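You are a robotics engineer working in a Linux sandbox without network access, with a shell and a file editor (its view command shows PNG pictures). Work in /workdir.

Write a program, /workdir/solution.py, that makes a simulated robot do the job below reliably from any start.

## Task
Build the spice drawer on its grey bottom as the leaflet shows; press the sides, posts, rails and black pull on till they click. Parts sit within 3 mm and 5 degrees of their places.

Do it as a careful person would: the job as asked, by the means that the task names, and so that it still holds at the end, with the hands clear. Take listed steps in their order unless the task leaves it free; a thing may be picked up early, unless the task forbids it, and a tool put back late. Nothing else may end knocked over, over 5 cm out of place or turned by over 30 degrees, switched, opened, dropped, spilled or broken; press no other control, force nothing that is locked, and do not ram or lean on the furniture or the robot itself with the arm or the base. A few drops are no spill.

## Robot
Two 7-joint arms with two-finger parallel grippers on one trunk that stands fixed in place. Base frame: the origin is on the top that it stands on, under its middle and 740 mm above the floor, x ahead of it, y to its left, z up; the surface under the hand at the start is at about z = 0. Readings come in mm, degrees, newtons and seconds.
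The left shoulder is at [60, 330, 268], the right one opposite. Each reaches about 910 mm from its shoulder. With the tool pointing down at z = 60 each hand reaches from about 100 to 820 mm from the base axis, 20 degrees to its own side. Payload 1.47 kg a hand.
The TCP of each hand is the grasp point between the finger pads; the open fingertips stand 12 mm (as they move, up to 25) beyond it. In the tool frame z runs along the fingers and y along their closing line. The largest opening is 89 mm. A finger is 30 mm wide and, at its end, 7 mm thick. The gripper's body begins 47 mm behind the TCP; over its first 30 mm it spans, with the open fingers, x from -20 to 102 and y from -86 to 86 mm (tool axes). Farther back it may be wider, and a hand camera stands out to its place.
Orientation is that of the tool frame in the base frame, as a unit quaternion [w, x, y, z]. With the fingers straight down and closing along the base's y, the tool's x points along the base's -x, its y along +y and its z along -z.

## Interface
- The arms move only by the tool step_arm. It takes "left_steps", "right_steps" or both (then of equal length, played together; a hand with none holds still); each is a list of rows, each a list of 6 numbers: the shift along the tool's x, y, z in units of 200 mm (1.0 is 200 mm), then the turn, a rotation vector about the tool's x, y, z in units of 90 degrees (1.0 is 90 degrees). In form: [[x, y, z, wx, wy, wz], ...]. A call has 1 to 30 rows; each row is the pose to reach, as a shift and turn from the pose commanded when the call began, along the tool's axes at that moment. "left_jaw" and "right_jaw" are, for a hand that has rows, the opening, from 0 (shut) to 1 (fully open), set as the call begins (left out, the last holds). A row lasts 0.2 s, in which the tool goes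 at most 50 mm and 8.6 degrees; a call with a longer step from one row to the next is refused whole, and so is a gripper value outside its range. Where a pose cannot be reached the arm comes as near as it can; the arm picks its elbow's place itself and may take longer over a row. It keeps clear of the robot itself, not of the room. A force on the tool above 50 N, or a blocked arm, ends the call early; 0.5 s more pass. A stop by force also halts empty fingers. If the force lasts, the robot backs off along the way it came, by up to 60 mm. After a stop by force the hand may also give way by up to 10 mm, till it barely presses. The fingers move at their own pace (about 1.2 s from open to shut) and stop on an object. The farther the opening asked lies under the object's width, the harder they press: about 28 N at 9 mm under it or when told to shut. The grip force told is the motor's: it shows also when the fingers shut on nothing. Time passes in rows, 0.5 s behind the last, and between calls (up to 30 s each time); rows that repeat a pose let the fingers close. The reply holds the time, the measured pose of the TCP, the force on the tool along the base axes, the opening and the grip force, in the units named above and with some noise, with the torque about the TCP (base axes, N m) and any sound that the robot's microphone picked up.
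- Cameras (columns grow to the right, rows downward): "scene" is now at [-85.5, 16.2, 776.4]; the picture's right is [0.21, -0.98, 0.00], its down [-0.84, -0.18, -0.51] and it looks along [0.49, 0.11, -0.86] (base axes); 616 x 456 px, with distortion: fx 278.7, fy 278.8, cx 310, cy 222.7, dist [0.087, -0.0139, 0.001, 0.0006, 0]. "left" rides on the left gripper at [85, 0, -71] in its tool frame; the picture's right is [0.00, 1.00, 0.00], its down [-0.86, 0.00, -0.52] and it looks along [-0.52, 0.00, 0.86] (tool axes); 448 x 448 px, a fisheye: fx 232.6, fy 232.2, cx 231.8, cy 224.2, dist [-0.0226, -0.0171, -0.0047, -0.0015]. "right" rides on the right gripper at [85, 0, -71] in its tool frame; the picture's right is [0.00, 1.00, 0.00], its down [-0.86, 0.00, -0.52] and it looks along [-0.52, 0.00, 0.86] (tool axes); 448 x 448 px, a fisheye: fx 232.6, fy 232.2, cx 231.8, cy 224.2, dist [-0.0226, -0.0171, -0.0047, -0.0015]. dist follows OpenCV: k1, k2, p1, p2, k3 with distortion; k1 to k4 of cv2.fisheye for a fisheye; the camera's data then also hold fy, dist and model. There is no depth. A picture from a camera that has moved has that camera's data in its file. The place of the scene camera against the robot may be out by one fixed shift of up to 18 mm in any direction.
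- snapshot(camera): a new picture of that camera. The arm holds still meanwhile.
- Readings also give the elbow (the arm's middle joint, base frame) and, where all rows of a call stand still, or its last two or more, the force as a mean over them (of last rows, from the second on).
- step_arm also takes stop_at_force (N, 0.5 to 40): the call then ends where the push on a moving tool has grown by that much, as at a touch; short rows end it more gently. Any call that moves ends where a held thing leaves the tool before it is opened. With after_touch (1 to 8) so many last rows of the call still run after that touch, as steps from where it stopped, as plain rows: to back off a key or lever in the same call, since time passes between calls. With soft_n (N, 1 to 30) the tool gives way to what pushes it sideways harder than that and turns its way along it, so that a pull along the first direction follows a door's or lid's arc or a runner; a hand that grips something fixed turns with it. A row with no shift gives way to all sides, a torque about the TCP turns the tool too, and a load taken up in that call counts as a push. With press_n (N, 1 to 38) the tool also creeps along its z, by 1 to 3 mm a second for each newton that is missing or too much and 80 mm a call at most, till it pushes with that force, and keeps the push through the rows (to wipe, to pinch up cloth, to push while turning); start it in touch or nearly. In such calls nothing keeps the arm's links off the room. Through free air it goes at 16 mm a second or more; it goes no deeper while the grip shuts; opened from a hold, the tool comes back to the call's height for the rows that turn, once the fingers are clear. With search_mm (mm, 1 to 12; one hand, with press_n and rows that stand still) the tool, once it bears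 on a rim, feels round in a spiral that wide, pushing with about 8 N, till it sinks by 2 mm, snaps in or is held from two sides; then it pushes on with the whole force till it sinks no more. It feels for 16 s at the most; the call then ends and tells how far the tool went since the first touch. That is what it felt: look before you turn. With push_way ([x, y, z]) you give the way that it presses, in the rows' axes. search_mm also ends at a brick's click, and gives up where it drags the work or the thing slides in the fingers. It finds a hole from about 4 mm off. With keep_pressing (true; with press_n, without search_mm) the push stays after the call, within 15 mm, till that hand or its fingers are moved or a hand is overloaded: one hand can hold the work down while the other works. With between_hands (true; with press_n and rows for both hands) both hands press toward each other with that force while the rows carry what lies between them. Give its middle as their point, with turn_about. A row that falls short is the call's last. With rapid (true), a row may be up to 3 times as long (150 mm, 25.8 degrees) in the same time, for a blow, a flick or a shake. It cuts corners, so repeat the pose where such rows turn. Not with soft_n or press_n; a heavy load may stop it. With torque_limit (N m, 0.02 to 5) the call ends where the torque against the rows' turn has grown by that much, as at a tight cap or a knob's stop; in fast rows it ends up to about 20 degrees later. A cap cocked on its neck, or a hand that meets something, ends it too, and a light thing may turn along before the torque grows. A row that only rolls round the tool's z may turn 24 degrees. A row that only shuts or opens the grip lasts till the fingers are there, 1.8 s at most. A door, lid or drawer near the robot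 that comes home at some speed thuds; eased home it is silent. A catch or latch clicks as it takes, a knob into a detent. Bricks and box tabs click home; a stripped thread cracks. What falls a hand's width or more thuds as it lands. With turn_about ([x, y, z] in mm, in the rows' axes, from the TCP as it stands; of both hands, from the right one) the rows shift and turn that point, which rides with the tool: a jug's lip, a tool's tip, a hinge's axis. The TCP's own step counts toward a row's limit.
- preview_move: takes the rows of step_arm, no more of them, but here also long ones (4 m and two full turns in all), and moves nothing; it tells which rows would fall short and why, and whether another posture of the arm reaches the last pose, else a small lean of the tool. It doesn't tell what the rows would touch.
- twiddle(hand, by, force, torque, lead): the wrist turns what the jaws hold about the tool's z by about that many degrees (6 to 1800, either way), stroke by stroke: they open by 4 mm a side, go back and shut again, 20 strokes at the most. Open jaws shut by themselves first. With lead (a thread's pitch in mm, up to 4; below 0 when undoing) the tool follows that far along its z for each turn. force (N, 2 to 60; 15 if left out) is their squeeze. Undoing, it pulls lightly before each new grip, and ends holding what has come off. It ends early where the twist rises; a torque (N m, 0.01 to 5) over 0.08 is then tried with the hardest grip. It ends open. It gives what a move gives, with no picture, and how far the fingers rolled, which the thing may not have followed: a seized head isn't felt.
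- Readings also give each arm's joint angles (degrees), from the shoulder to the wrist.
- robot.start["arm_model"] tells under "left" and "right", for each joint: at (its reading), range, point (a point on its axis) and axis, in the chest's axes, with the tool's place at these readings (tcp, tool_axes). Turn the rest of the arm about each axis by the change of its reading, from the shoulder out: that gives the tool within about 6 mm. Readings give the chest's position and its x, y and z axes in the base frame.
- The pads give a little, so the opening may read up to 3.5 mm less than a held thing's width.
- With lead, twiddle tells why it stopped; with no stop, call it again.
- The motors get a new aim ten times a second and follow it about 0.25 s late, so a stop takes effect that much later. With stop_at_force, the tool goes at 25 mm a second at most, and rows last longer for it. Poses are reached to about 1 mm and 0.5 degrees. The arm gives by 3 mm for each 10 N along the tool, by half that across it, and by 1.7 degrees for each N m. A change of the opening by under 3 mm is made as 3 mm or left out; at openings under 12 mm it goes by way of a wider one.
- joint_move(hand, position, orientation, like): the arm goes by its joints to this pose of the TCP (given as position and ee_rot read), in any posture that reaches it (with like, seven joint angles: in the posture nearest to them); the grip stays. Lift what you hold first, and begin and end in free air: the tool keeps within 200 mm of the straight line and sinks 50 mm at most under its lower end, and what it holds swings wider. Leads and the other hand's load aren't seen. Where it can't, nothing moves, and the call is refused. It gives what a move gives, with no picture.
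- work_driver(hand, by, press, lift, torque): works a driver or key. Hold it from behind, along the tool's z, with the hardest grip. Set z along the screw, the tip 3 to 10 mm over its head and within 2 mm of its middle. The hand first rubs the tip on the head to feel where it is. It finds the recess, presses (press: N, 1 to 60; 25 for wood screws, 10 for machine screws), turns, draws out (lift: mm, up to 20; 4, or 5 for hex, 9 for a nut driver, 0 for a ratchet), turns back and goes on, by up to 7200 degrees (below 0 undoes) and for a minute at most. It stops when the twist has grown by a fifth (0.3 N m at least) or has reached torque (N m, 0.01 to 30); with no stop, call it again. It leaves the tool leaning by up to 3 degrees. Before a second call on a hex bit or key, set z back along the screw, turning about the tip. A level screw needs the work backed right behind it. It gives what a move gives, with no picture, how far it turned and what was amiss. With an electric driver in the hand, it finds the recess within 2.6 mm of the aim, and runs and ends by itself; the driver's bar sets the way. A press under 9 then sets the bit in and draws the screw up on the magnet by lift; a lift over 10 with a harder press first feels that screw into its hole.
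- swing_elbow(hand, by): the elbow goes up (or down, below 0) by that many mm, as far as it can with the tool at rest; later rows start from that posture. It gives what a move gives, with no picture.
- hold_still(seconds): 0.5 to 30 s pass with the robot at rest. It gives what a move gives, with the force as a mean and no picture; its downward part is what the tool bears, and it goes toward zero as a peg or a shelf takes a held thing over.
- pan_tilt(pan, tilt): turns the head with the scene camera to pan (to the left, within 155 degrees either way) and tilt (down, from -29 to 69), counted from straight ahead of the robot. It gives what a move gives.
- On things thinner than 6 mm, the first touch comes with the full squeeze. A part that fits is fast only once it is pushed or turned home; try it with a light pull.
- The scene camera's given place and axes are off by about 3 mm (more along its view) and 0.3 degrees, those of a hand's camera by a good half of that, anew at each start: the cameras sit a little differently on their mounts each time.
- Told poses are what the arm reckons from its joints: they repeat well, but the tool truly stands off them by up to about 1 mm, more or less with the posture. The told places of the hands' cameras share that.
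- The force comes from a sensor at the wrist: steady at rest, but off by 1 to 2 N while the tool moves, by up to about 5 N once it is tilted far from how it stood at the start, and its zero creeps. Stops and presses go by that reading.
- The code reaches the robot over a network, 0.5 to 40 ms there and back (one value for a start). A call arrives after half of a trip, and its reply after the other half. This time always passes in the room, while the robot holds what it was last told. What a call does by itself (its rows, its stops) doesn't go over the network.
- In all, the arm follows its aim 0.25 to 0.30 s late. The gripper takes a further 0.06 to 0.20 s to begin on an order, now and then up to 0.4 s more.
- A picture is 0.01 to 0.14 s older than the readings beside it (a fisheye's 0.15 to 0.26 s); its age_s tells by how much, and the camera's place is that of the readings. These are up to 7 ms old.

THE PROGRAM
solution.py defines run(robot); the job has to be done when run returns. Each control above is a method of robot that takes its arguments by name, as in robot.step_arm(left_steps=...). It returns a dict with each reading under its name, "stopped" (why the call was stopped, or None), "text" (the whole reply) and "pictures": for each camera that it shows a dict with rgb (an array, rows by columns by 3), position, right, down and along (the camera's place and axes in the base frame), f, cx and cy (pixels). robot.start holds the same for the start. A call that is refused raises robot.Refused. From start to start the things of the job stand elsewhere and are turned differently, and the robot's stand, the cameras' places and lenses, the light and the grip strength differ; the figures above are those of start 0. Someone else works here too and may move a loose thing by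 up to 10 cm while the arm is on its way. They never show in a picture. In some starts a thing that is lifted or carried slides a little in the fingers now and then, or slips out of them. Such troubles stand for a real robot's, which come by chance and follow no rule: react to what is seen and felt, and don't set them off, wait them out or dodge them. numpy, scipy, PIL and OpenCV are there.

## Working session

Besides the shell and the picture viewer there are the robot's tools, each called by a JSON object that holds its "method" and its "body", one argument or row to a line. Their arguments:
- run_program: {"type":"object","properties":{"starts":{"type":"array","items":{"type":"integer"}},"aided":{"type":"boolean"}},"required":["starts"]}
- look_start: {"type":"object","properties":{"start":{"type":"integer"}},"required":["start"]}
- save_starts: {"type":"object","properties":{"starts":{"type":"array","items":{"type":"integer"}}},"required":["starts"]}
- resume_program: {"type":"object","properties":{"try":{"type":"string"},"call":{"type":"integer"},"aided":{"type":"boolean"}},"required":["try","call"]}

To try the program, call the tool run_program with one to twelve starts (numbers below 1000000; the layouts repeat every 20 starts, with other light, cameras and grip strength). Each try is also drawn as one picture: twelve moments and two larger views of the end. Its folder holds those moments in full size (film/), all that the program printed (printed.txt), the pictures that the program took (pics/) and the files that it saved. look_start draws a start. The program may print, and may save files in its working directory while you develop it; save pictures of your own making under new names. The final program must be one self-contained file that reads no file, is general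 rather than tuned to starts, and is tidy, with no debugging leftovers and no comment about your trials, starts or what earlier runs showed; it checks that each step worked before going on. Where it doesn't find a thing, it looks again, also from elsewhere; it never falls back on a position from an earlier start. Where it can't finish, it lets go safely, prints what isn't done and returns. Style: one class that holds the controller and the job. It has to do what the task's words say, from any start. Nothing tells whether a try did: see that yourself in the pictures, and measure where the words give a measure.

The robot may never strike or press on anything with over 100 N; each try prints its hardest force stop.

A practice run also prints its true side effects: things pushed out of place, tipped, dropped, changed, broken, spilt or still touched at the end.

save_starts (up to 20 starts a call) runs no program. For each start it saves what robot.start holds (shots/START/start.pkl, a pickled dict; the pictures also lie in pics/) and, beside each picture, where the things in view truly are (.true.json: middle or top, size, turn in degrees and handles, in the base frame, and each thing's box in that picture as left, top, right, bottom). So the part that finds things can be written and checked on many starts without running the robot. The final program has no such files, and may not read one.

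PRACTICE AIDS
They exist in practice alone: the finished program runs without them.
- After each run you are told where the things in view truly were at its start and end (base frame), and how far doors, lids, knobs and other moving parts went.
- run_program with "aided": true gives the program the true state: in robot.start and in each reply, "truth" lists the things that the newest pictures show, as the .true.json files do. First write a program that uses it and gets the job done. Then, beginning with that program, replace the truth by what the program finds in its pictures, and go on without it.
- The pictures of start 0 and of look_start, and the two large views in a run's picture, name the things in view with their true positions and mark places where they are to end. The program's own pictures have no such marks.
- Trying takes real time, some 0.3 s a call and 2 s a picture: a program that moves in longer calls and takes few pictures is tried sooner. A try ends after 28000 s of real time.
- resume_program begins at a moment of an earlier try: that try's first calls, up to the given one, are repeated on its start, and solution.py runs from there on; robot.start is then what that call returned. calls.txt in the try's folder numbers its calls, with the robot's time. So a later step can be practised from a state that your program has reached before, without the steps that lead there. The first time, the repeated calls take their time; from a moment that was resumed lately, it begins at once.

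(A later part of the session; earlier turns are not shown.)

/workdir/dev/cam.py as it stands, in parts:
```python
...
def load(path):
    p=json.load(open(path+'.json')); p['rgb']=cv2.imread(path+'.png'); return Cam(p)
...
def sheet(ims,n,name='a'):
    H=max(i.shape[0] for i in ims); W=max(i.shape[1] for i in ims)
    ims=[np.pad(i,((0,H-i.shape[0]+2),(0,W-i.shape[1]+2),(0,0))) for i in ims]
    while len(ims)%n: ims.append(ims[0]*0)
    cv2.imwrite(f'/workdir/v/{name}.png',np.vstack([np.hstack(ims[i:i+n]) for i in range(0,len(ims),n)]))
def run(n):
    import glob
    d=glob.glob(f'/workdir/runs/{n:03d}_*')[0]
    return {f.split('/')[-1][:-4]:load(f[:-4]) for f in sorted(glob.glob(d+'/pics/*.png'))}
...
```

```bash
cd /workdir; ls; ls dev runs; cat dev/aided2.py
```

```text
dev
pics
runs
shots
solution.py
start0
v
dev:
aided.py
aided2.py
ba.py
base.py
cal0.npy
cam.py
e1.py
e2.py
e3.py
e4.py
e5.py
e6.py
kin.py

runs:
002_start1
003_start0
004_start0
005_start0
006_start0
007_start0
008_start0
009_start0
010_start12
010_start13
010_start2
010_start4
import json
import math
import numpy as np
from scipy.spatial.transform import Rotation

DOWN = np.diag([-1.0, 1.0, -1.0])

def pose(x=0, y=0, z=0, yaw=0):
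    T = np.eye(4); T[:3, :3] = Rotation.from_euler('z', yaw, degrees=True).as_matrix(); T[:3, 3] = x, y, z
    return T
TD = np.eye(4); TD[:3, :3] = DOWN
def up(T, dz): return pose(z=dz) @ T
def at(T, z): return up(T, z - T[2, 3])

class Job:
    def __init__(s, robot):
        s.r = robot; s.last = robot.start
        s.cmd = {h: pose(*s.last[h + '_position']) @ TD for h in ('left', 'right')}
        s.heard = []
    def pos(s, h): return np.array(s.last[h + '_position'])
    def force(s, h): return np.array(s.last.get(h + '_mean force', s.last[h + '_force']))
    def line(s, A, B, speed=49, turn=8.5):
        rv = Rotation.from_matrix(A[:3, :3].T @ B[:3, :3]).as_rotvec()
        n = max(1, math.ceil(max(np.linalg.norm(B[:3, 3] - A[:3, 3]) / speed, np.degrees(np.linalg.norm(rv)) / turn)))
        out = []
        for i in range(1, n + 1):
            T = np.eye(4); T[:3, :3] = A[:3, :3] @ Rotation.from_rotvec(rv * i / n).as_matrix(); T[:3, 3] = A[:3, 3] + (B[:3, 3] - A[:3, 3]) * i / n
            out.append(T)
        return out
    def play(s, h, Ts, jaw=None, **kw):
        while Ts:
            part, Ts = Ts[:30], Ts[30:]
            inv = np.linalg.inv(s.cmd[h])
            rows = [[float(v) for v in np.r_[(inv @ T)[:3, 3] / 200, Rotation.from_matrix((inv @ T)[:3, :3]).as_rotvec() / (np.pi / 2)]] for T in part]
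            a = {h + '_steps': rows}
            if jaw is not None: a[h + '_jaw'] = jaw / 89
            s.last = s.r.step_arm(**a, **kw)
            s.cmd[h] = part[-1]
            if 'heard' in s.last: print('   heard', s.last['heard'], s.last['time_s']); s.heard.append(s.last['heard'])
            if s.last['stopped']:
                print('   STOP', s.last['stopped']); s.cmd[h] = s.meas(h); return
            if 'short' in s.last['text']: print('   ', [l for l in s.last['text'].split('\n') if 'short' in l])
    def go(s, h, *ways, speed=49, hold=0, jaw=None, **kw):
        Ts = []; A = s.cmd[h]
        for B in ways: Ts += s.line(A, B, speed); A = B
        s.play(h, Ts + [A] * hold, jaw, **kw)
    def meas(s, h):
        q = s.last[h + '_ee_rot']; T = np.eye(4); T[:3, :3] = Rotation.from_quat(q[1:] + q[:1]).as_matrix(); T[:3, 3] = s.pos(h); return T
    def rep(s, h, t):
        print('  ', t, np.round(s.pos(h) - s.cmd[h][:3, 3], 1), 'z', s.pos(h)[2], np.round(s.force(h), 1), s.last[h + '_torque'], s.last[h + '_width'])
    def snap(s, h, tag, name=None, near=None):
        r = s.r.snapshot(camera=h)
        s.log.append(dict(tag=tag, hand=h, part=s.part, t=r['time_s'], cam={k: (v.tolist() if hasattr(v, 'tolist') else v) for k, v in r['pictures'][h].items() if k != 'rgb'}, tcp=r.get(h + '_position'), quat=r.get(h + '_ee_rot'), width=r.get(h + '_width'), truth=r['truth']))
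        json.dump(s.log, open('log.json', 'w'))
        if name:
            c = [t for t in r['truth'] if name in t['name']]
            if c:
                t = min(c, key=lambda t: np.linalg.norm(np.array(t['centre'][:2]) - near[:2, 3]))
                print('   truth', tag, np.round(np.array(t['centre'][:2]) - near[:2, 3], 1), round(t['foot_top_z'][1] - near[2, 3], 1), t['yaw'], t['tilt'])
                return t
    def fit(s, name, h, src, dst, g, w, depth, snap=False, gap=16):
        print(name, s.last['time_s']); s.part += 1
        o = 'left' if h == 'right' else 'right'
        if abs(s.pos(o)[1] - s.B[1, 3]) < 300:
            s.go(o, pose(330, s.B[1, 3] + (330 if o == 'left' else -380), 250) @ TD)
        G = pose(*g) @ TD
        P = src @ G
        s.go(h, at(s.cmd[h], max(190, s.cmd[h][2, 3])), at(P, 190), up(src, 70) @ pose(g[0]) @ TD, jaw=w + gap, hold=2)
        t = s.snap(h, 'rack', name, src)
        if t and np.hypot(*(np.array(t['centre'][:2]) - src[:2, 3])) > 1.9 and name != 'front':
            print('MOVED', t); s.snap('scene', 'moved'); raise SystemError
        s.go(h, up(P, 30), speed=40); s.go(h, P, speed=15, hold=1)
        s.go(h, P, jaw=0); s.rep(h, 'grip')
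        G = np.linalg.inv(src) @ pose(*(s.pos(h) - P[:3, 3])) @ P
        Q = dst @ G
        H = max(P[2, 3] + 85, Q[2, 3] + depth + 25) + (30 if name in ('post', 'rail', 'pull') else 0)
        s.play(h, s.line(P, up(P, 16), 8) + s.line(up(P, 16), at(P, H)) + s.line(at(P, H), at(Q, H)) + s.line(at(Q, H), up(Q, depth + 15)) + [up(Q, depth + 15)] * 3); s.rep(h, 'hover')
        f0 = s.force(h)
        s.snap(h, 'hover', name, pose(*(s.pos(h) - Q[:3, 3])) @ dst)
        if s.last[h + '_width'] < w - 3: print('LOST'); s.snap('scene', 'lost'); raise SystemError
        d = depth - 3
        s.play(h, [up(Q, depth + v) for v in (8, 3, 1, -1, -3, -3, -3)]); s.rep(h, 'enter')
        if s.force(h)[2] - f0[2] > 3:
            for k in range(1, 4):
                sp = [pose(.6 * k * math.cos(a), .6 * k * math.sin(a)) @ up(Q, d) for a in np.arange(8) * np.pi / 4]
                s.play(h, sp + [up(Q, d)] * 3); s.rep(h, 'spiral %d' % k)
                if s.force(h)[2] - f0[2] < 2: break
            else:
                print('FAILED'); s.snap(h, 'failed', name, dst); raise SystemError
        s.heard.clear()
        s.go(h, up(Q, 2), speed=8, hold=0); s.rep(h, 'in')
        d = -2; s.go(h, up(Q, d), speed=2, hold=2); s.rep(h, 'home')
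        while snap and not s.heard and d > -9:
            d -= 2; s.go(h, up(Q, d), hold=2); s.rep(h, 'press')
        s.go(h, at(Q, s.pos(h)[2]))
        s.go(h, s.cmd[h], jaw=w + gap)
        if snap and not s.heard:
            s.go(h, up(Q, 35), speed=20)
            s.go(h, s.cmd[h], jaw=0)
            T = dst @ pose(g[0], 0, 25) @ TD
            s.go(h, up(T, 3), hold=2); d = 3
            while not s.heard and s.force(h)[2] < 38 and d > -18:
                d -= 2; s.go(h, up(T, d), hold=2); s.rep(h, 'tips')
        s.go(h, up(dst, 80) @ pose(g[0]) @ TD, speed=30, hold=2)
        s.snap(h, 'done', name, dst)
    def run(s):
        s.log = []; s.part = -1
        t = [t for t in s.r.start['truth'] if t['name'] == 'left drawer side'][0]['centre']
        K = pose(t[0], t[1] - 190, 0)
        s.B = B = K @ pose(18, 0, 31)
        for h, sg in (('right', -1), ('left', 1)):
            o = 'left' if h == 'right' else 'right'
            s.go(o, pose(330, s.B[1, 3] + (330 if o == 'left' else -380), 250) @ TD)
            for p in ((-20, 0, 170, 0), (-30, 60 * sg, 100, 0), (-15, 30 * sg, 130, 90 * sg)):
                s.go(h, B @ pose(*p) @ TD, hold=2, jaw=89); s.snap(h, 'cal')
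        s.fit('left drawer side', 'left', K @ pose(0, 190, 83), B @ pose(0, 124, 56), (0, 0, 0), 14, 9.5, True)
        s.fit('right drawer side', 'right', K @ pose(0, -190, 83), B @ pose(0, -124, 56), (0, 0, 0), 14, 9.5, True)
        s.fit('back', 'right', K @ pose(0, -352, 71), B @ pose(118.3, 0, 56, -90), (0, 0, 0), 12, 56)
        s.fit('front', 'left', K @ pose(0, 438, 122), B @ pose(-140.0, 0, 95, 90), (0, 0, -2), 18, 56)
        for a, b in ((232, -58.5), (272, 0), (312, 58.5)):
            s.fit('oak div', 'left', K @ pose(0, a, 60), B @ pose(-.3, b, 45), (0, 0, 3), 6, 56)
        for a, b in ((-232, 55.7), (-272, -.3), (-312, -56.3)):
            s.fit('walnut', 'right', K @ pose(0, a, 60), B @ pose(b, 0, 45, -90), (-29, 0, 3), 6, 56)
        for h, x, y, a, b in (('left', 90, 365, -85, 124), ('left', 135, 365, 85, 124), ('right', 50, -405, -85, -124), ('right', 105, -405, 85, -124)):
            s.fit('post', h, K @ pose(x, y, 59), B @ pose(a, b, 88), (0, 0, 0), 10, 8, True)
        s.fit('rail', 'left', K @ pose(-50, 363, 40), B @ pose(0, 124, 94), (0, 0, 10), 12, 7, True)
        s.fit('rail', 'right', K @ pose(-50, -452, 40), B @ pose(0, -124, 94), (0, 0, 10), 12, 7, True)
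        s.fit('pull', 'right', K @ pose(-70, -404, 39.3), B @ pose(-147.0, 0, 95, -90), (0, 0, 9), 38, 12, True)
        s.go('right', pose(330, s.B[1, 3] - 380, 250) @ TD)
        s.snap('scene', 'end')

def run(robot):
    try: Job(robot).run()
    except SystemError: pass
```

```bash
cd /workdir; cat dev/cam.py; cat dev/kin.py; cat dev/ba.py
```

```text
import json, cv2, numpy as np
class Cam:
    def __init__(s,p):
        s.pos=np.array(p['position'],float)
        R=np.array([p['right'],p['down'],p['along']],float)
        u,_,vt=np.linalg.svd(R); s.R=u@vt
        s.fx=p['f']; s.fy=p.get('fy',p['f']); s.cx=p['cx']; s.cy=p['cy']
        s.d=np.array(p['dist'],float); s.fish=p['model']=='fisheye'
        s.rgb=p.get('rgb')
    def proj(s,P):
        P=np.asarray(P,float); q=(P-s.pos)@s.R.T
        if s.fish:
            r=np.hypot(q[...,0],q[...,1])+1e-9; t=np.arctan2(r,q[...,2]); t2=t*t
            k=s.d; td=t*(1+t2*(k[0]+t2*(k[1]+t2*(k[2]+t2*k[3]))))
            x=q[...,0]/r*td; y=q[...,1]/r*td
        else:
            a=q[...,0]/q[...,2]; b=q[...,1]/q[...,2]; r2=a*a+b*b; k=s.d
            g=1+r2*(k[0]+r2*(k[1]+r2*k[4]))
            x=a*g+2*k[2]*a*b+k[3]*(r2+2*a*a); y=b*g+k[2]*(r2+2*b*b)+2*k[3]*a*b
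        return np.stack([x*s.fx+s.cx,y*s.fy+s.cy],-1)
    def ray(s,uv):
        uv=np.asarray(uv,float).reshape(-1,1,2)
        K=np.array([[s.fx,0,s.cx],[0,s.fy,s.cy],[0,0,1]])
        n=cv2.fisheye.undistortPoints(uv,K,s.d) if s.fish else cv2.undistortPoints(uv,K,s.d)
        v=np.c_[n.reshape(-1,2),np.ones(len(n))]@s.R
        return v/np.linalg.norm(v,axis=1,keepdims=True)
    def onz(s,uv,z):
        v=s.ray(uv); return s.pos+v*((z-s.pos[2])/v[:,2])[:,None]
    def plane(s,o,ex,ey,w,h,res):
        """picture of plane: origin o top-left, ex to right, ey down (unit), w,h mm, res px/mm"""
        X,Y=np.meshgrid((np.arange(int(w*res))+.5)/res,(np.arange(int(h*res))+.5)/res)
        P=np.asarray(o,float)+X[...,None]*np.asarray(ex,float)+Y[...,None]*np.asarray(ey,float)
        uv=s.proj(P).astype(np.float32)
        return cv2.remap(s.rgb,uv[...,0],uv[...,1],cv2.INTER_CUBIC)
def load(path):
    p=json.load(open(path+'.json')); p['rgb']=cv2.imread(path+'.png'); return Cam(p)
def tri(cams,uvs):
    A=np.zeros((3,3));b=np.zeros(3)
    for c,uv in zip(cams,uvs):
        v=c.ray(uv)[0]; M=np.eye(3)-np.outer(v,v); A+=M; b+=M@c.pos
    return np.linalg.solve(A,b)
def grid(im,u0,du,v0,dv,res,step=10,gain=1.0):
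    """label ticks: pixel col c -> u0+du*c/res ; row r -> v0+dv*r/res"""
    im=np.clip(255*(im/255.)**(1/gain),0,255).astype(np.uint8) if gain!=1 else im.copy()
    H,W=im.shape[:2]; ov=im.copy()
    for k in range(-200,200):
        u=k*step; c=int(round((u-u0)*du*res-.5))
        if 0<=c<W:
            cv2.line(ov,(c,0),(c,H),(0,255,255),1); 
        r=int(round((u-v0)*dv*res-.5))
        if 0<=r<H: cv2.line(ov,(0,r),(W,r),(0,255,255),1)
    im=cv2.addWeighted(im,.82,ov,.18,0)
    for k in range(-200,200):
        u=k*step; c=int(round((u-u0)*du*res-.5)); r=int(round((u-v0)*dv*res-.5))
        if 0<=c<W: cv2.putText(im,str(u),(c-12,10),0,.36,(0,255,255),1,cv2.LINE_AA)
        if 0<=r<H: cv2.putText(im,str(u),(0,r+4),0,.36,(0,255,255),1,cv2.LINE_AA)
    return im
def top(c,x,y,z,hx,hy,res,step=10,gain=1):
    return grid(c.plane([x+hx,y+hy,z],[0,-1,0],[-1,0,0],2*hy,2*hx,res),y+hy,-1,x+hx,-1,res,step,gain)
def sidey(c,x,y,z,hx,hz,res,step=10,gain=1):
    return grid(c.plane([x-hx,y,z+hz],[1,0,0],[0,0,-1],2*hx,2*hz,res),x-hx,1,z+hz,-1,res,step,gain)
def sidex(c,x,y,z,hy,hz,res,step=10,gain=1):
    return grid(c.plane([x,y+hy,z+hz],[0,-1,0],[0,0,-1],2*hy,2*hz,res),y+hy,-1,z+hz,-1,res,step,gain)
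def sheet(ims,n,name='a'):
    H=max(i.shape[0] for i in ims); W=max(i.shape[1] for i in ims)
    ims=[np.pad(i,((0,H-i.shape[0]+2),(0,W-i.shape[1]+2),(0,0))) for i in ims]
    while len(ims)%n: ims.append(ims[0]*0)
    cv2.imwrite(f'/workdir/v/{name}.png',np.vstack([np.hstack(ims[i:i+n]) for i in range(0,len(ims),n)]))
def run(n):
    import glob
    d=glob.glob(f'/workdir/runs/{n:03d}_*')[0]
    return {f.split('/')[-1][:-4]:load(f[:-4]) for f in sorted(glob.glob(d+'/pics/*.png'))}
def near(C,p,kind=''):
    return min((c for k,c in C.items() if kind in k),key=lambda c:np.linalg.norm(c.pos-p))
def blob(c,P,rad=5):
    """centre of dark hole near the projection of P"""
    im=c.plane([P[0]+rad*2,P[1]+rad*2,P[2]],[0,-1,0],[-1,0,0],4*rad,4*rad,8).astype(float).mean(2)
    bg=np.median(im); m=(im<(bg+im.min())/2).astype(np.uint8)
    n,l,st,ce=cv2.connectedComponentsWithStats(m)
    i=1+np.argmin(np.linalg.norm(ce[1:]-rad*16,axis=1))
    Q=np.array([P[0]+rad*2-(ce[i][1]+.5)/8,P[1]+rad*2-(ce[i][0]+.5)/8,P[2]])
    return Q,2*np.sqrt(st[i,4]/np.pi)/8
def fix(C,x=None):
    from scipy.spatial.transform import Rotation as Rot
    x=np.load('/workdir/dev/cal0.npy') if x is None else x
    for k,c in C.items():
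        if 'scene' in k: continue
        v=x[:6] if 'left' in k else x[6:12]
        c.pos=c.pos+v[:3]@c.R; c.R=Rot.from_rotvec(v[3:]/100).as_matrix()@c.R
    return C
import pickle, numpy as np
from scipy.spatial.transform import Rotation as Rot
from scipy.optimize import least_squares
S=pickle.load(open('/workdir/shots/0/start.pkl','rb'))
def fk(h,q,S=S):
    m=S['arm_model'][h]; R=np.eye(3); t=np.array(S['chest position'],float); pts=[]
    for p,a,d in zip(m['point'],m['axis'],np.radians(np.array(q)-m['at'])):
        p=np.array(p); pts.append(R@p+t); r=Rot.from_rotvec(np.array(a)/np.linalg.norm(a)*d).as_matrix()
        t=t+R@(p-r@p); R=R@r
    return R@np.array(m['tcp'])+t, R@np.array(m['tool_axes']).T, pts
def ik(h,p,R,q0,w=np.array([0,0,1,0,1,0,0])*.02):
    lim=np.array(S['arm_model'][h]['range']).T+np.array([[3],[-3]])
    def f(q):
        a,B,_=fk(h,q); return np.r_[a-p,Rot.from_matrix(B@R.T).as_rotvec()*300,(q-q0)*(w+.001)]
    s=least_squares(f,np.clip(q0,lim[0]+1,lim[1]-1),bounds=lim)
    return s.x,np.linalg.norm(s.fun[:6])
def tool(yaw): return Rot.from_euler('z',yaw,degrees=True).as_matrix()@np.diag([-1.,1,-1])
if __name__=='__main__':
    for kx,ky in [(355,120),(355,20),(305,20),(305,70),(305,220)]:
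        print('layout',kx,ky)
        for n,h,x,y,z,yaw in [('front','left',0,438,120,180),('rail','left',-50,363,50,180),('oak','left',0,272,63,180),('side','left',0,190,83,180),('front+','left',-122,0,124,270),('rail','right',-50,-452,50,180),('pull','right',-70,-404,48,180),('waln','right',0,-312,63,180),('pull+','right',-129,0,135,90),('back+','right',136,0,87,90)]:
            p=np.array([kx+x,ky+y,z]); sg=1 if h=='left' else -1
            az=np.degrees(np.arctan2(330-sg*p[1],p[0]-60))
            best=None
            for j3 in (0,-30,30):
                q,e=ik(h,p,tool(yaw),np.array([az-j3,-20,j3,140,0,50,az+(90 if yaw!=180 else 0)]))
                if best is None or e<best[1]-.5: best=(q,e)
            print('  ',n,h,p,best[0].round(),round(best[1],1),fk(h,best[0])[2][3].round())
from cam import *
from scipy.optimize import least_squares
from scipy.spatial.transform import Rotation as Rot
C=run(4)
holes=[(284,243,27),(434,243,27),(283,-5,27),(432,-5,27),(270,309,83),(440,309,83),(268,-71,83),(438,-71,83)]
obs=[]
for k,c in C.items():
    if 'scene' in k or int(k[:3])<31: continue
    for i,h in enumerate(holes):
        uv=c.proj(h)
        if np.hypot(*(uv-[231,224]))>215 or uv[1]>330 or np.linalg.norm(c.pos-h)>260: continue
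        try: Q,d=blob(c,h)
        except: continue
        if np.linalg.norm(Q-h)<4 and 4<d<8.5: obs.append((k,i,c.proj(Q),d))
print(len(obs))
def cams(x):
    out={}
    for k,c in C.items():
        if 'scene' in k: continue
        v=x[:6] if 'left' in k else x[6:12]
        import copy; d=copy.copy(c); d.pos=c.pos+v[:3]@c.R; d.R=Rot.from_rotvec(v[3:]/100).as_matrix()@c.R; out[k]=d
    return out
H0=np.array(holes,float)
def res(x):
    D=cams(x); H=H0+x[12:].reshape(-1,3)
    r=[D[k].proj(H[i])-uv for k,i,uv,_ in obs]
    return np.r_[np.ravel(r),((H[4]+H[5])/2-[355,310,83])*10,((H[6]+H[7])/2-[355,-70,83])*10,x[:12]*.02]
s=least_squares(res,np.zeros(36),loss='soft_l1',f_scale=.3)
print(s.x[:12].round(2)); print((H0+s.x[12:].reshape(-1,3)).round(2))
r=s.fun[:2*len(obs)].reshape(-1,2); print(np.median(np.abs(r),0),np.abs(r).max(0))
print([ (i,round(np.median([d for k,j,u,d in obs if j==i]),2),sum(j==i for k,j,u,d in obs)) for i in range(8)])
np.save('cal0.npy',s.x[:12])
```

View /workdir/start0/pics/000_scene.png

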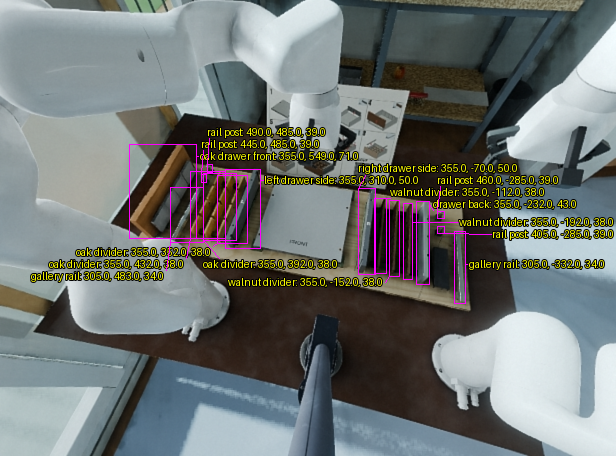

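```bash
cd /workdir/dev; ls ../runs/009_start0 ../runs/009_start0/pics | head -100; cat ../runs/010_start4/printed.txt | tail -20; python3 -c "
from cam import *
C=run(9)
k=[k for k in C if 'scene' not in k]
print(len(k))
sheet([C[i].rgb for i in k[:12]],4,'a')
"
```

```text
../runs/009_start0:
calls.txt
film
film.png
pics
printed.txt
solution.py

../runs/009_start0/pics:
000_left.json
000_left.png
000_right.json
000_right.png
000_scene.json
000_scene.png
007_left.json
007_left.png
023_left.json
023_left.png
032_right.json
032_right.png
047_right.json
047_right.png
055_right.json
055_right.png
089_right.json
089_right.png
098_left.json
098_left.png
132_left.json
132_left.png
140_left.json
140_left.png
172_left.json
172_left.png
179_left.json
179_left.png
211_left.json
211_left.png
218_left.json
218_left.png
249_left.json
249_left.png
257_right.json
257_right.png
288_right.json
288_right.png
295_right.json
295_right.png
325_right.json
325_right.png
332_right.json
332_right.png
363_right.json
363_right.png
370_left.json
370_left.png
400_left.json
400_left.png
406_left.json
406_left.png
434_left.json
434_left.png
442_right.json
442_right.png
471_right.json
471_right.png
477_right.json
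477_right.png
483_right.json
483_right.png
    ["right hand out of reach, approached as far as the arm can: row 11 (row 11: the arm would meet the robot's body; short by 37.0 mm and 0.0 degrees)"]
Traceback (most recent call last):
  File "solution.py", line 133, in run
    try: Job(robot).run()
         ~~~~~~~~~~~~~~^^
  File "solution.py", line 115, in run
    s.go(h, B @ pose(*p) @ TD, hold=2, jaw=89); s.snap(h, 'cal')
                                                ~~~~~~^^^^^^^^^^
  File "solution.py", line 53, in snap
    s.log.append(dict(tag=tag, hand=h, part=s.part, t=r['time_s'], cam={k: (v.tolist() if hasattr(v, 'tolist') else v) for k, v in r['pictures'][h].items() if k != 'rgb'}, tcp=r.get(h + '_position'), quat=r.get(h + '_ee_rot'), width=r.get(h + '_width'), truth=r['truth']))
                                                      ~^^^^^^^^^^
KeyError: 'time_s'
30
```

View /workdir/v/a.png

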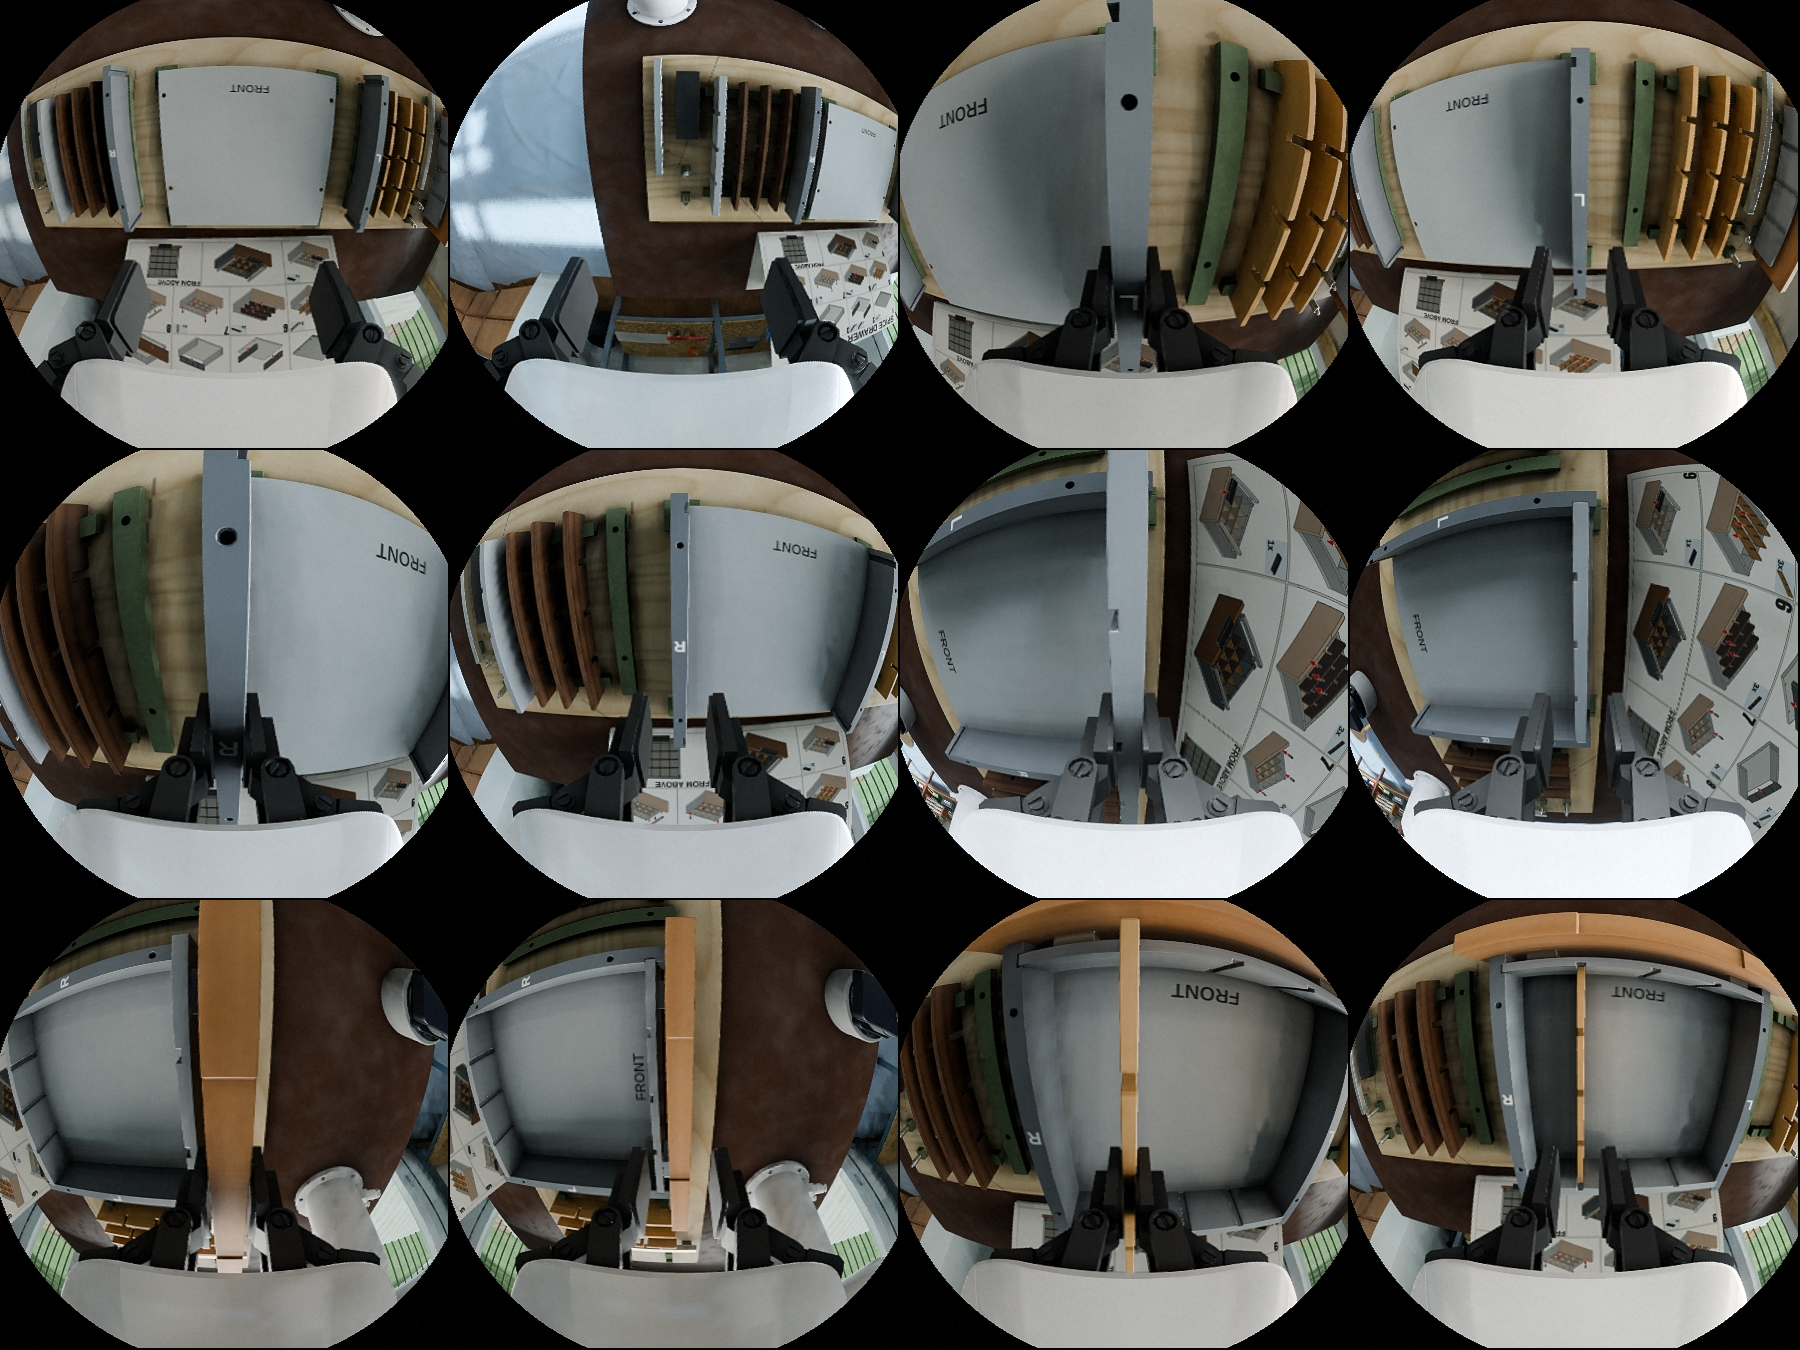

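```bash
cd /workdir/dev; python3 -c "
import pickle
S=pickle.load(open('/workdir/shots/0/start.pkl','rb'))
print(S['arm_model']['right'])
print([k for k in S])
for i in range(20):
    S=pickle.load(open(f'/workdir/shots/{i}/start.pkl','rb'))
    print(i,S['left_position'],S['right_position'],S['left_joint angles'],S['right_joint angles'],S['chest position'],S['head pan, tilt'])
"; python3 kin.py
```

```text
{'at': [73.91, -52.02, -38.12, 123.49, -29.67, 100.21, -137.7], 'range': [[-175.0, 175.0], [-116.0, 118.0], [-175.0, 175.0], [-3.0, 181.0], [-175.0, 175.0], [-95.0, 178.0], [-175.0, 175.0]], 'point': [[60.0, -330.0, 0.0], [60.0, -330.0, 0.0], [-4.0, -551.9, 180.4], [34.2, -536.4, 212.9], [300.2, -345.7, 340.0], [300.2, -345.7, 340.0], [356.4, -294.5, 243.0]], 'axis': [[0.0, 0.0, 1.0], [-0.9608, 0.2772, 0.0], [-0.2185, -0.7573, 0.6154], [-0.6506, 0.5831, 0.4865], [0.7271, 0.6632, 0.1775], [-0.6738, 0.7389, -0.0007], [0.0006, -0.0004, -1.0]], 'slides': [False, False, False, False, False, False, False], 'tcp': [356.5, -294.6, 93.2], 'tool_axes': [[-1.0, -0.0011, -0.0006], [-0.0011, 1.0, -0.0004], [0.0006, -0.0004, -1.0]]}
['stopped', 'text', 'time_s', 'left_position', 'left_ee_rot', 'left_force', 'left_torque', 'left_width', 'left_finger_force', 'left_joint angles', 'left_elbow', 'right_position', 'right_ee_rot', 'right_force', 'right_torque', 'right_width', 'right_finger_force', 'right_joint angles', 'right_elbow', 'chest position', 'chest axes', 'head pan, tilt', 'pictures', 'arm_model']
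0 [380.1, 94.4, 301.4] [356.4, -294.6, 361.1] [48.8, -16.2, -10.9, 121.2, -3.1, 74.7, -140.9] [73.9, -52.0, -38.1, 123.5, -29.7, 100.2, -137.7] [0.0, -0.0, 267.9] [12.3, 59.6]
1 [457.6, 68.4, 275.8] [399.6, -233.0, 302.5] [29.0, -0.3, 4.4, 109.4, 0.0, 70.9, -146.7] [76.4, -38.7, -45.1, 126.9, -26.5, 83.5, -138.3] [-0.1, -0.1, 267.9] [15.4, 59.2]
2 [447.4, 120.0, 284.1] [412.8, -209.2, 265.4] [51.7, -7.9, -21.9, 115.7, -3.1, 71.7, -148.9] [79.2, -33.5, -49.3, 129.6, -25.7, 75.2, -138.1] [-0.1, 0.0, 268.0] [18.5, 60.8]
3 [379.7, 95.5, 329.0] [382.0, -261.5, 341.1] [48.8, -16.4, -10.7, 116.9, -3.1, 79.2, -141.0] [73.9, -43.8, -40.9, 123.7, -27.0, 92.0, -139.0] [0.0, 0.0, 267.9] [12.6, 58.8]
4 [463.4, 11.4, 295.9] [378.8, -516.7, 311.9] [26.1, 6.9, 13.1, 97.7, -1.7, 75.5, -140.4] [-58.4, -23.5, 23.1, 124.0, 9.2, 77.9, 141.0] [0.2, 0.2, 268.1] [4.9, 59.8]
5 [380.7, 92.0, 335.0] [490.3, -410.6, 259.7] [48.4, -15.8, -10.1, 115.4, -2.8, 80.1, -140.9] [-65.3, -11.8, 50.9, 119.4, 9.8, 68.3, 161.4] [0.0, -0.0, 268.0] [17.5, 56.9]
6 [507.4, 69.8, 343.4] [356.9, -294.2, 344.8] [8.0, 8.6, 24.5, 88.4, -3.6, 83.7, -147.3] [71.9, -51.9, -38.6, 126.5, -29.6, 97.4, -138.4] [-0.1, -0.0, 268.0] [11.5, 50.1]
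7 [527.9, 82.3, 365.1] [417.9, -277.8, 333.0] [9.0, 12.0, 22.3, 80.6, -4.5, 88.3, -149.1] [85.5, -47.4, -50.8, 119.3, -34.9, 94.3, -137.1] [-0.2, -0.0, 268.1] [11.8, 58.2]
8 [378.8, 98.4, 319.5] [415.5, -203.5, 286.3] [49.1, -16.8, -11.3, 118.7, -3.4, 77.9, -141.0] [79.7, -32.3, -48.2, 125.8, -24.0, 78.1, -138.5] [-0.0, -0.1, 268.0] [19.1, 62.2]
9 [379.4, 96.8, 362.5] [423.6, -186.2, 308.0] [48.6, -16.0, -10.4, 111.1, -2.9, 84.7, -141.2] [82.7, -28.9, -49.0, 120.3, -21.8, 80.4, -138.6] [-0.1, -0.1, 267.9] [21.8, 60.9]
10 [527.7, 81.2, 365.6] [444.8, -328.5, 263.2] [2.2, 12.7, 30.6, 80.5, -6.4, 88.4, -147.8] [69.8, -36.5, -56.2, 127.2, -30.4, 77.1, -153.0] [-0.0, 0.1, 267.9] [13.7, 59.6]
11 [462.5, 19.3, 351.3] [407.3, -372.9, 280.3] [24.4, 6.4, 14.4, 89.2, -1.6, 84.5, -141.1] [-56.4, -34.0, 39.3, 131.5, 21.4, 77.0, 152.8] [0.2, -0.0, 267.8] [11.2, 59.2]
12 [355.0, 164.9, 321.6] [365.9, -139.6, 326.7] [61.7, -31.0, -24.8, 127.2, -12.6, 81.6, -138.1] [61.5, -25.6, -23.5, 123.1, -10.0, 80.8, -138.2] [-0.0, -0.0, 267.8] [23.4, 60.6]
13 [461.1, -37.0, 256.6] [425.3, -459.1, 306.5] [31.3, 13.6, 12.7, 95.5, -3.2, 71.2, -135.4] [-63.2, -23.2, 36.4, 121.9, 13.9, 77.3, 147.7] [0.1, -0.1, 267.9] [1.7, 61.9]
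14 [449.8, 106.4, 264.5] [399.8, -233.2, 314.3] [27.5, -5.1, 2.2, 116.5, 0.2, 68.6, -150.4] [76.3, -38.4, -44.3, 125.1, -25.9, 85.0, -138.6] [-0.0, 0.1, 268.2] [24.5, 57.8]
15 [361.5, 150.6, 315.8] [349.6, -176.9, 355.3] [53.8, -26.6, -18.4, 126.5, -8.2, 79.1, -141.1] [62.4, -32.8, -24.5, 122.7, -13.1, 87.7, -138.1] [-0.1, 0.1, 268.1] [22.1, 61.7]
16 [386.5, 59.8, 284.9] [483.0, -379.6, 256.7] [35.3, -10.6, 3.9, 118.9, 0.9, 71.6, -141.2] [-60.7, -14.8, 49.5, 121.9, 12.2, 68.3, 163.4] [-0.1, 0.1, 267.9] [13.8, 58.3]
17 [463.3, 8.9, 332.8] [463.5, -442.3, 277.3] [24.6, 7.5, 15.3, 90.9, -2.1, 81.8, -140.0] [-75.8, -20.1, 52.9, 120.2, 16.7, 72.9, 150.3] [0.1, -0.2, 268.0] [10.9, 61.7]
18 [514.9, 37.3, 259.3] [471.0, -429.2, 316.1] [5.8, 14.4, 30.7, 96.0, -7.7, 71.7, -142.0] [-63.7, -15.9, 43.9, 113.9, 11.2, 77.9, 156.8] [-0.1, -0.3, 267.9] [8.0, 55.5]
19 [462.2, -20.8, 302.2] [397.5, -503.0, 341.7] [25.5, 11.3, 17.6, 91.4, -3.5, 77.9, -136.5] [-63.7, -22.7, 29.4, 117.3, 11.0, 82.9, 142.5] [0.0, 0.1, 268.0] [3.3, 59.4]
layout 355 120
   front left [355 558 120] [-38.  -9.   0. 146.  -0.  43. -38.] 0.0 [ 66. 334. 566.]
   rail left [305 483  50] [-32. -13.   0. 165.  -0.  27. -32.] 0.0 [ 49. 323. 565.]
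   oak left [355 392  63] [-12. -13.   0. 163.  -0.  31. -12.] 0.0 [ 45. 327. 565.]
   side left [355 310  83] [  4. -19.   0. 163.  -0.  36.   4.] 0.0 [ 17. 333. 562.]
   front+ left [233 120 124] [ 51. -32.   0. 164.  -0.  48. 141.] 0.0 [ -9. 414. 545.]
   rail right [ 305 -332   50] [ -0. -23.  -0. 174.   0.  29.  -0.] 0.0 [  -5. -329.  558.]
   pull right [ 285 -284   48] [ 12. -27.  -0. 177.   0.  30.  12.] 0.0 [ -22. -347.  554.]
   waln right [ 355 -192   63] [ 25.  -8.  -0. 158.   0.  31.  25.] 0.0 [  68. -326.  565.]
   pull+ right [226 120 135] [ 70.   9.  -0. 123.  -0.  49. 160.] 0.0 [  93. -241.  550.]
   back+ right [491 120  87] [ 46.  38.  -0.  87.  -0.  55. 136.] 0.0 [ 213. -170.  466.]
layout 355 20
   front left [355 458 120] [-23. -19.   0. 156.  -0.  43. -23.] 0.0 [ 17. 312. 562.]
   rail left [305 383  50] [-12. -21.   0. 173.  -0.  29. -12.] 0.0 [  3. 318. 560.]
   oak left [355 292  63] [  7. -14.   0. 163.  -0.  31.   7.] 0.0 [ 40. 333. 565.]
   side left [355 210  83] [ 22. -14.   0. 158.  -0.  35.  22.] 0.0 [ 43. 337. 565.]
   front+ left [233  20 124] [ 61. -13.   0. 149.  -0.  44. 151.] 0.0 [ 54. 342. 565.]
   rail right [ 305 -432   50] [-23. -18.  -0. 170.   0.  28. -23.] 0.0 [  23. -315.  563.]
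   pull right [ 285 -384   48] [-13. -26.  -0. 176.   0.  30. -13.] 0.0 [ -19. -311.  554.]
   waln right [ 355 -292   63] [  7. -14.  -0. 163.   0.  31.   7.] 0.0 [  40. -333.  565.]
   pull+ right [226  20 135] [ 65.  -8.  -0. 142.   0.  46. 155.] 0.0 [  65. -319.  565.]
   back+ right [491  20  87] [ 39.  26.  -0. 107.  -0.  47. 129.] 0.0 [ 196. -220.  509.]
layout 305 20
   front left [305 458 120] [-28. -30.   0. 164.  -0.  46. -28.] 0.0 [-29. 284. 548.]
   rail left [255 383  50] [ 22. -50. -57. 178. -56.  51.  20.] 0.1 [-114.  448.  479.]
   oak left [305 292  63] [  9. -26.   0. 173.  -0.  33.   9.] 0.0 [-19. 342. 555.]
   side left [305 210  83] [ 26. -24.   0. 167.  -0.  37.  26.] 0.0 [ -4. 361. 557.]
   front+ left [183  20 124] [ 68. -17.   0. 153.  -0.  44. 158.] 0.0 [ 47. 364. 563.]
   rail right [ 255 -432   50] [-41. -31.  20. 178.  19.  33. -39.] 0.1 [ -11. -246.  545.]
   pull right [ 235 -384   48] [ -69. -113.   86.  178.   87.  113.  -67.] 1.1 [ 10. -58. 157.]
   waln right [ 305 -292   63] [  9. -26.  -0. 173.   0.  33.   9.] 0.0 [ -19. -342.  555.]
   pull+ right [176  20 135] [ 72. -11.  -0. 146.   0.  46. 162.] 0.0 [  58. -336.  565.]
   back+ right [441  20  87] [ 43.  20.  -0. 116.  -0.  44. 133.] 0.0 [ 169. -230.  526.]
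layout 305 70
   front left [305 508 120] [-36. -23.   0. 159.  -0.  44. -36.] 0.0 [  5. 290. 558.]
   rail left [255 433  50] [-16. -31. -17. 178. -16.  33. -17.] 0.1 [-46. 315. 546.]
   oak left [305 342  63] [ -3. -26.   0. 173.  -0.  33.  -3.] 0.0 [-23. 326. 554.]
   side left [305 260  83] [ 16. -29.   0. 170.  -0.  38.  16.] 0.0 [-31. 356. 550.]
   front+ left [183  70 124] [ 65. -28.   0. 161.  -0.  46. 155.] 0.0 [ 22. 411. 552.]
   rail right [ 255 -382   50] [-52. -50.  58. 178.  56.  51. -50.] 0.1 [ -32. -139.  477.]
   pull right [ 235 -334   48] [ -53. -113.   85.  178.   85.  114.  -51.] 6.9 [-62. -82. 158.]
   waln right [ 305 -242   63] [ 20. -22.  -0. 170.   0.  32.  20.] 0.0 [   0. -351.  559.]
   pull+ right [176  70 135] [ 74.  -3.  -0. 136.   0.  46. 164.] 0.0 [  71. -292.  563.]
   back+ right [441  70  87] [ 46.  25.  -0. 108.  -0.  47. 136.] 0.0 [ 179. -205.  510.]
layout 305 220
   front left [305 658 120] [-53.  -2.  -0. 139.  -0.  43. -53.] 0.0 [ 85. 364. 563.]
   rail left [255 583  50] [-52.  -7.   0. 159.  -0.  27. -52.] 0.0 [ 70. 343. 565.]
   oak left [305 492  63] [-33. -15.   0. 164.  -0.  31. -33.] 0.0 [ 40. 317. 565.]
   side left [305 410  83] [-18. -28.   0. 170.  -0.  38. -18.] 0.0 [-26. 302. 551.]
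   front+ left [183 220 124] [ 75. -82. -39. 178. -38.  83. 164.] 0.1 [ 18. 613. 351.]
   rail right [ 255 -232   50] [  9. -32.  26. 178.  25.  34.  11.] 0.1 [ -59. -327.  541.]
   pull right [ 235 -184   48] [ 40. -27.  -0. 177.   0.  30.  40.] 0.0 [  -6. -385.  553.]
   waln right [305 -92  63] [ 44.  -6.  -0. 155.   0.  31.  44.] 0.0 [  77. -313.  565.]
   pull+ right [176 220 135] [ 78.  23.  -0. 103.  -0.  55. 168.] 0.0 [  93. -171.  517.]
   back+ right [441 220  87] [ 55.  48.  -0.  69.  -0.  62. 145.] 0.0 [ 204. -122.  424.]
```

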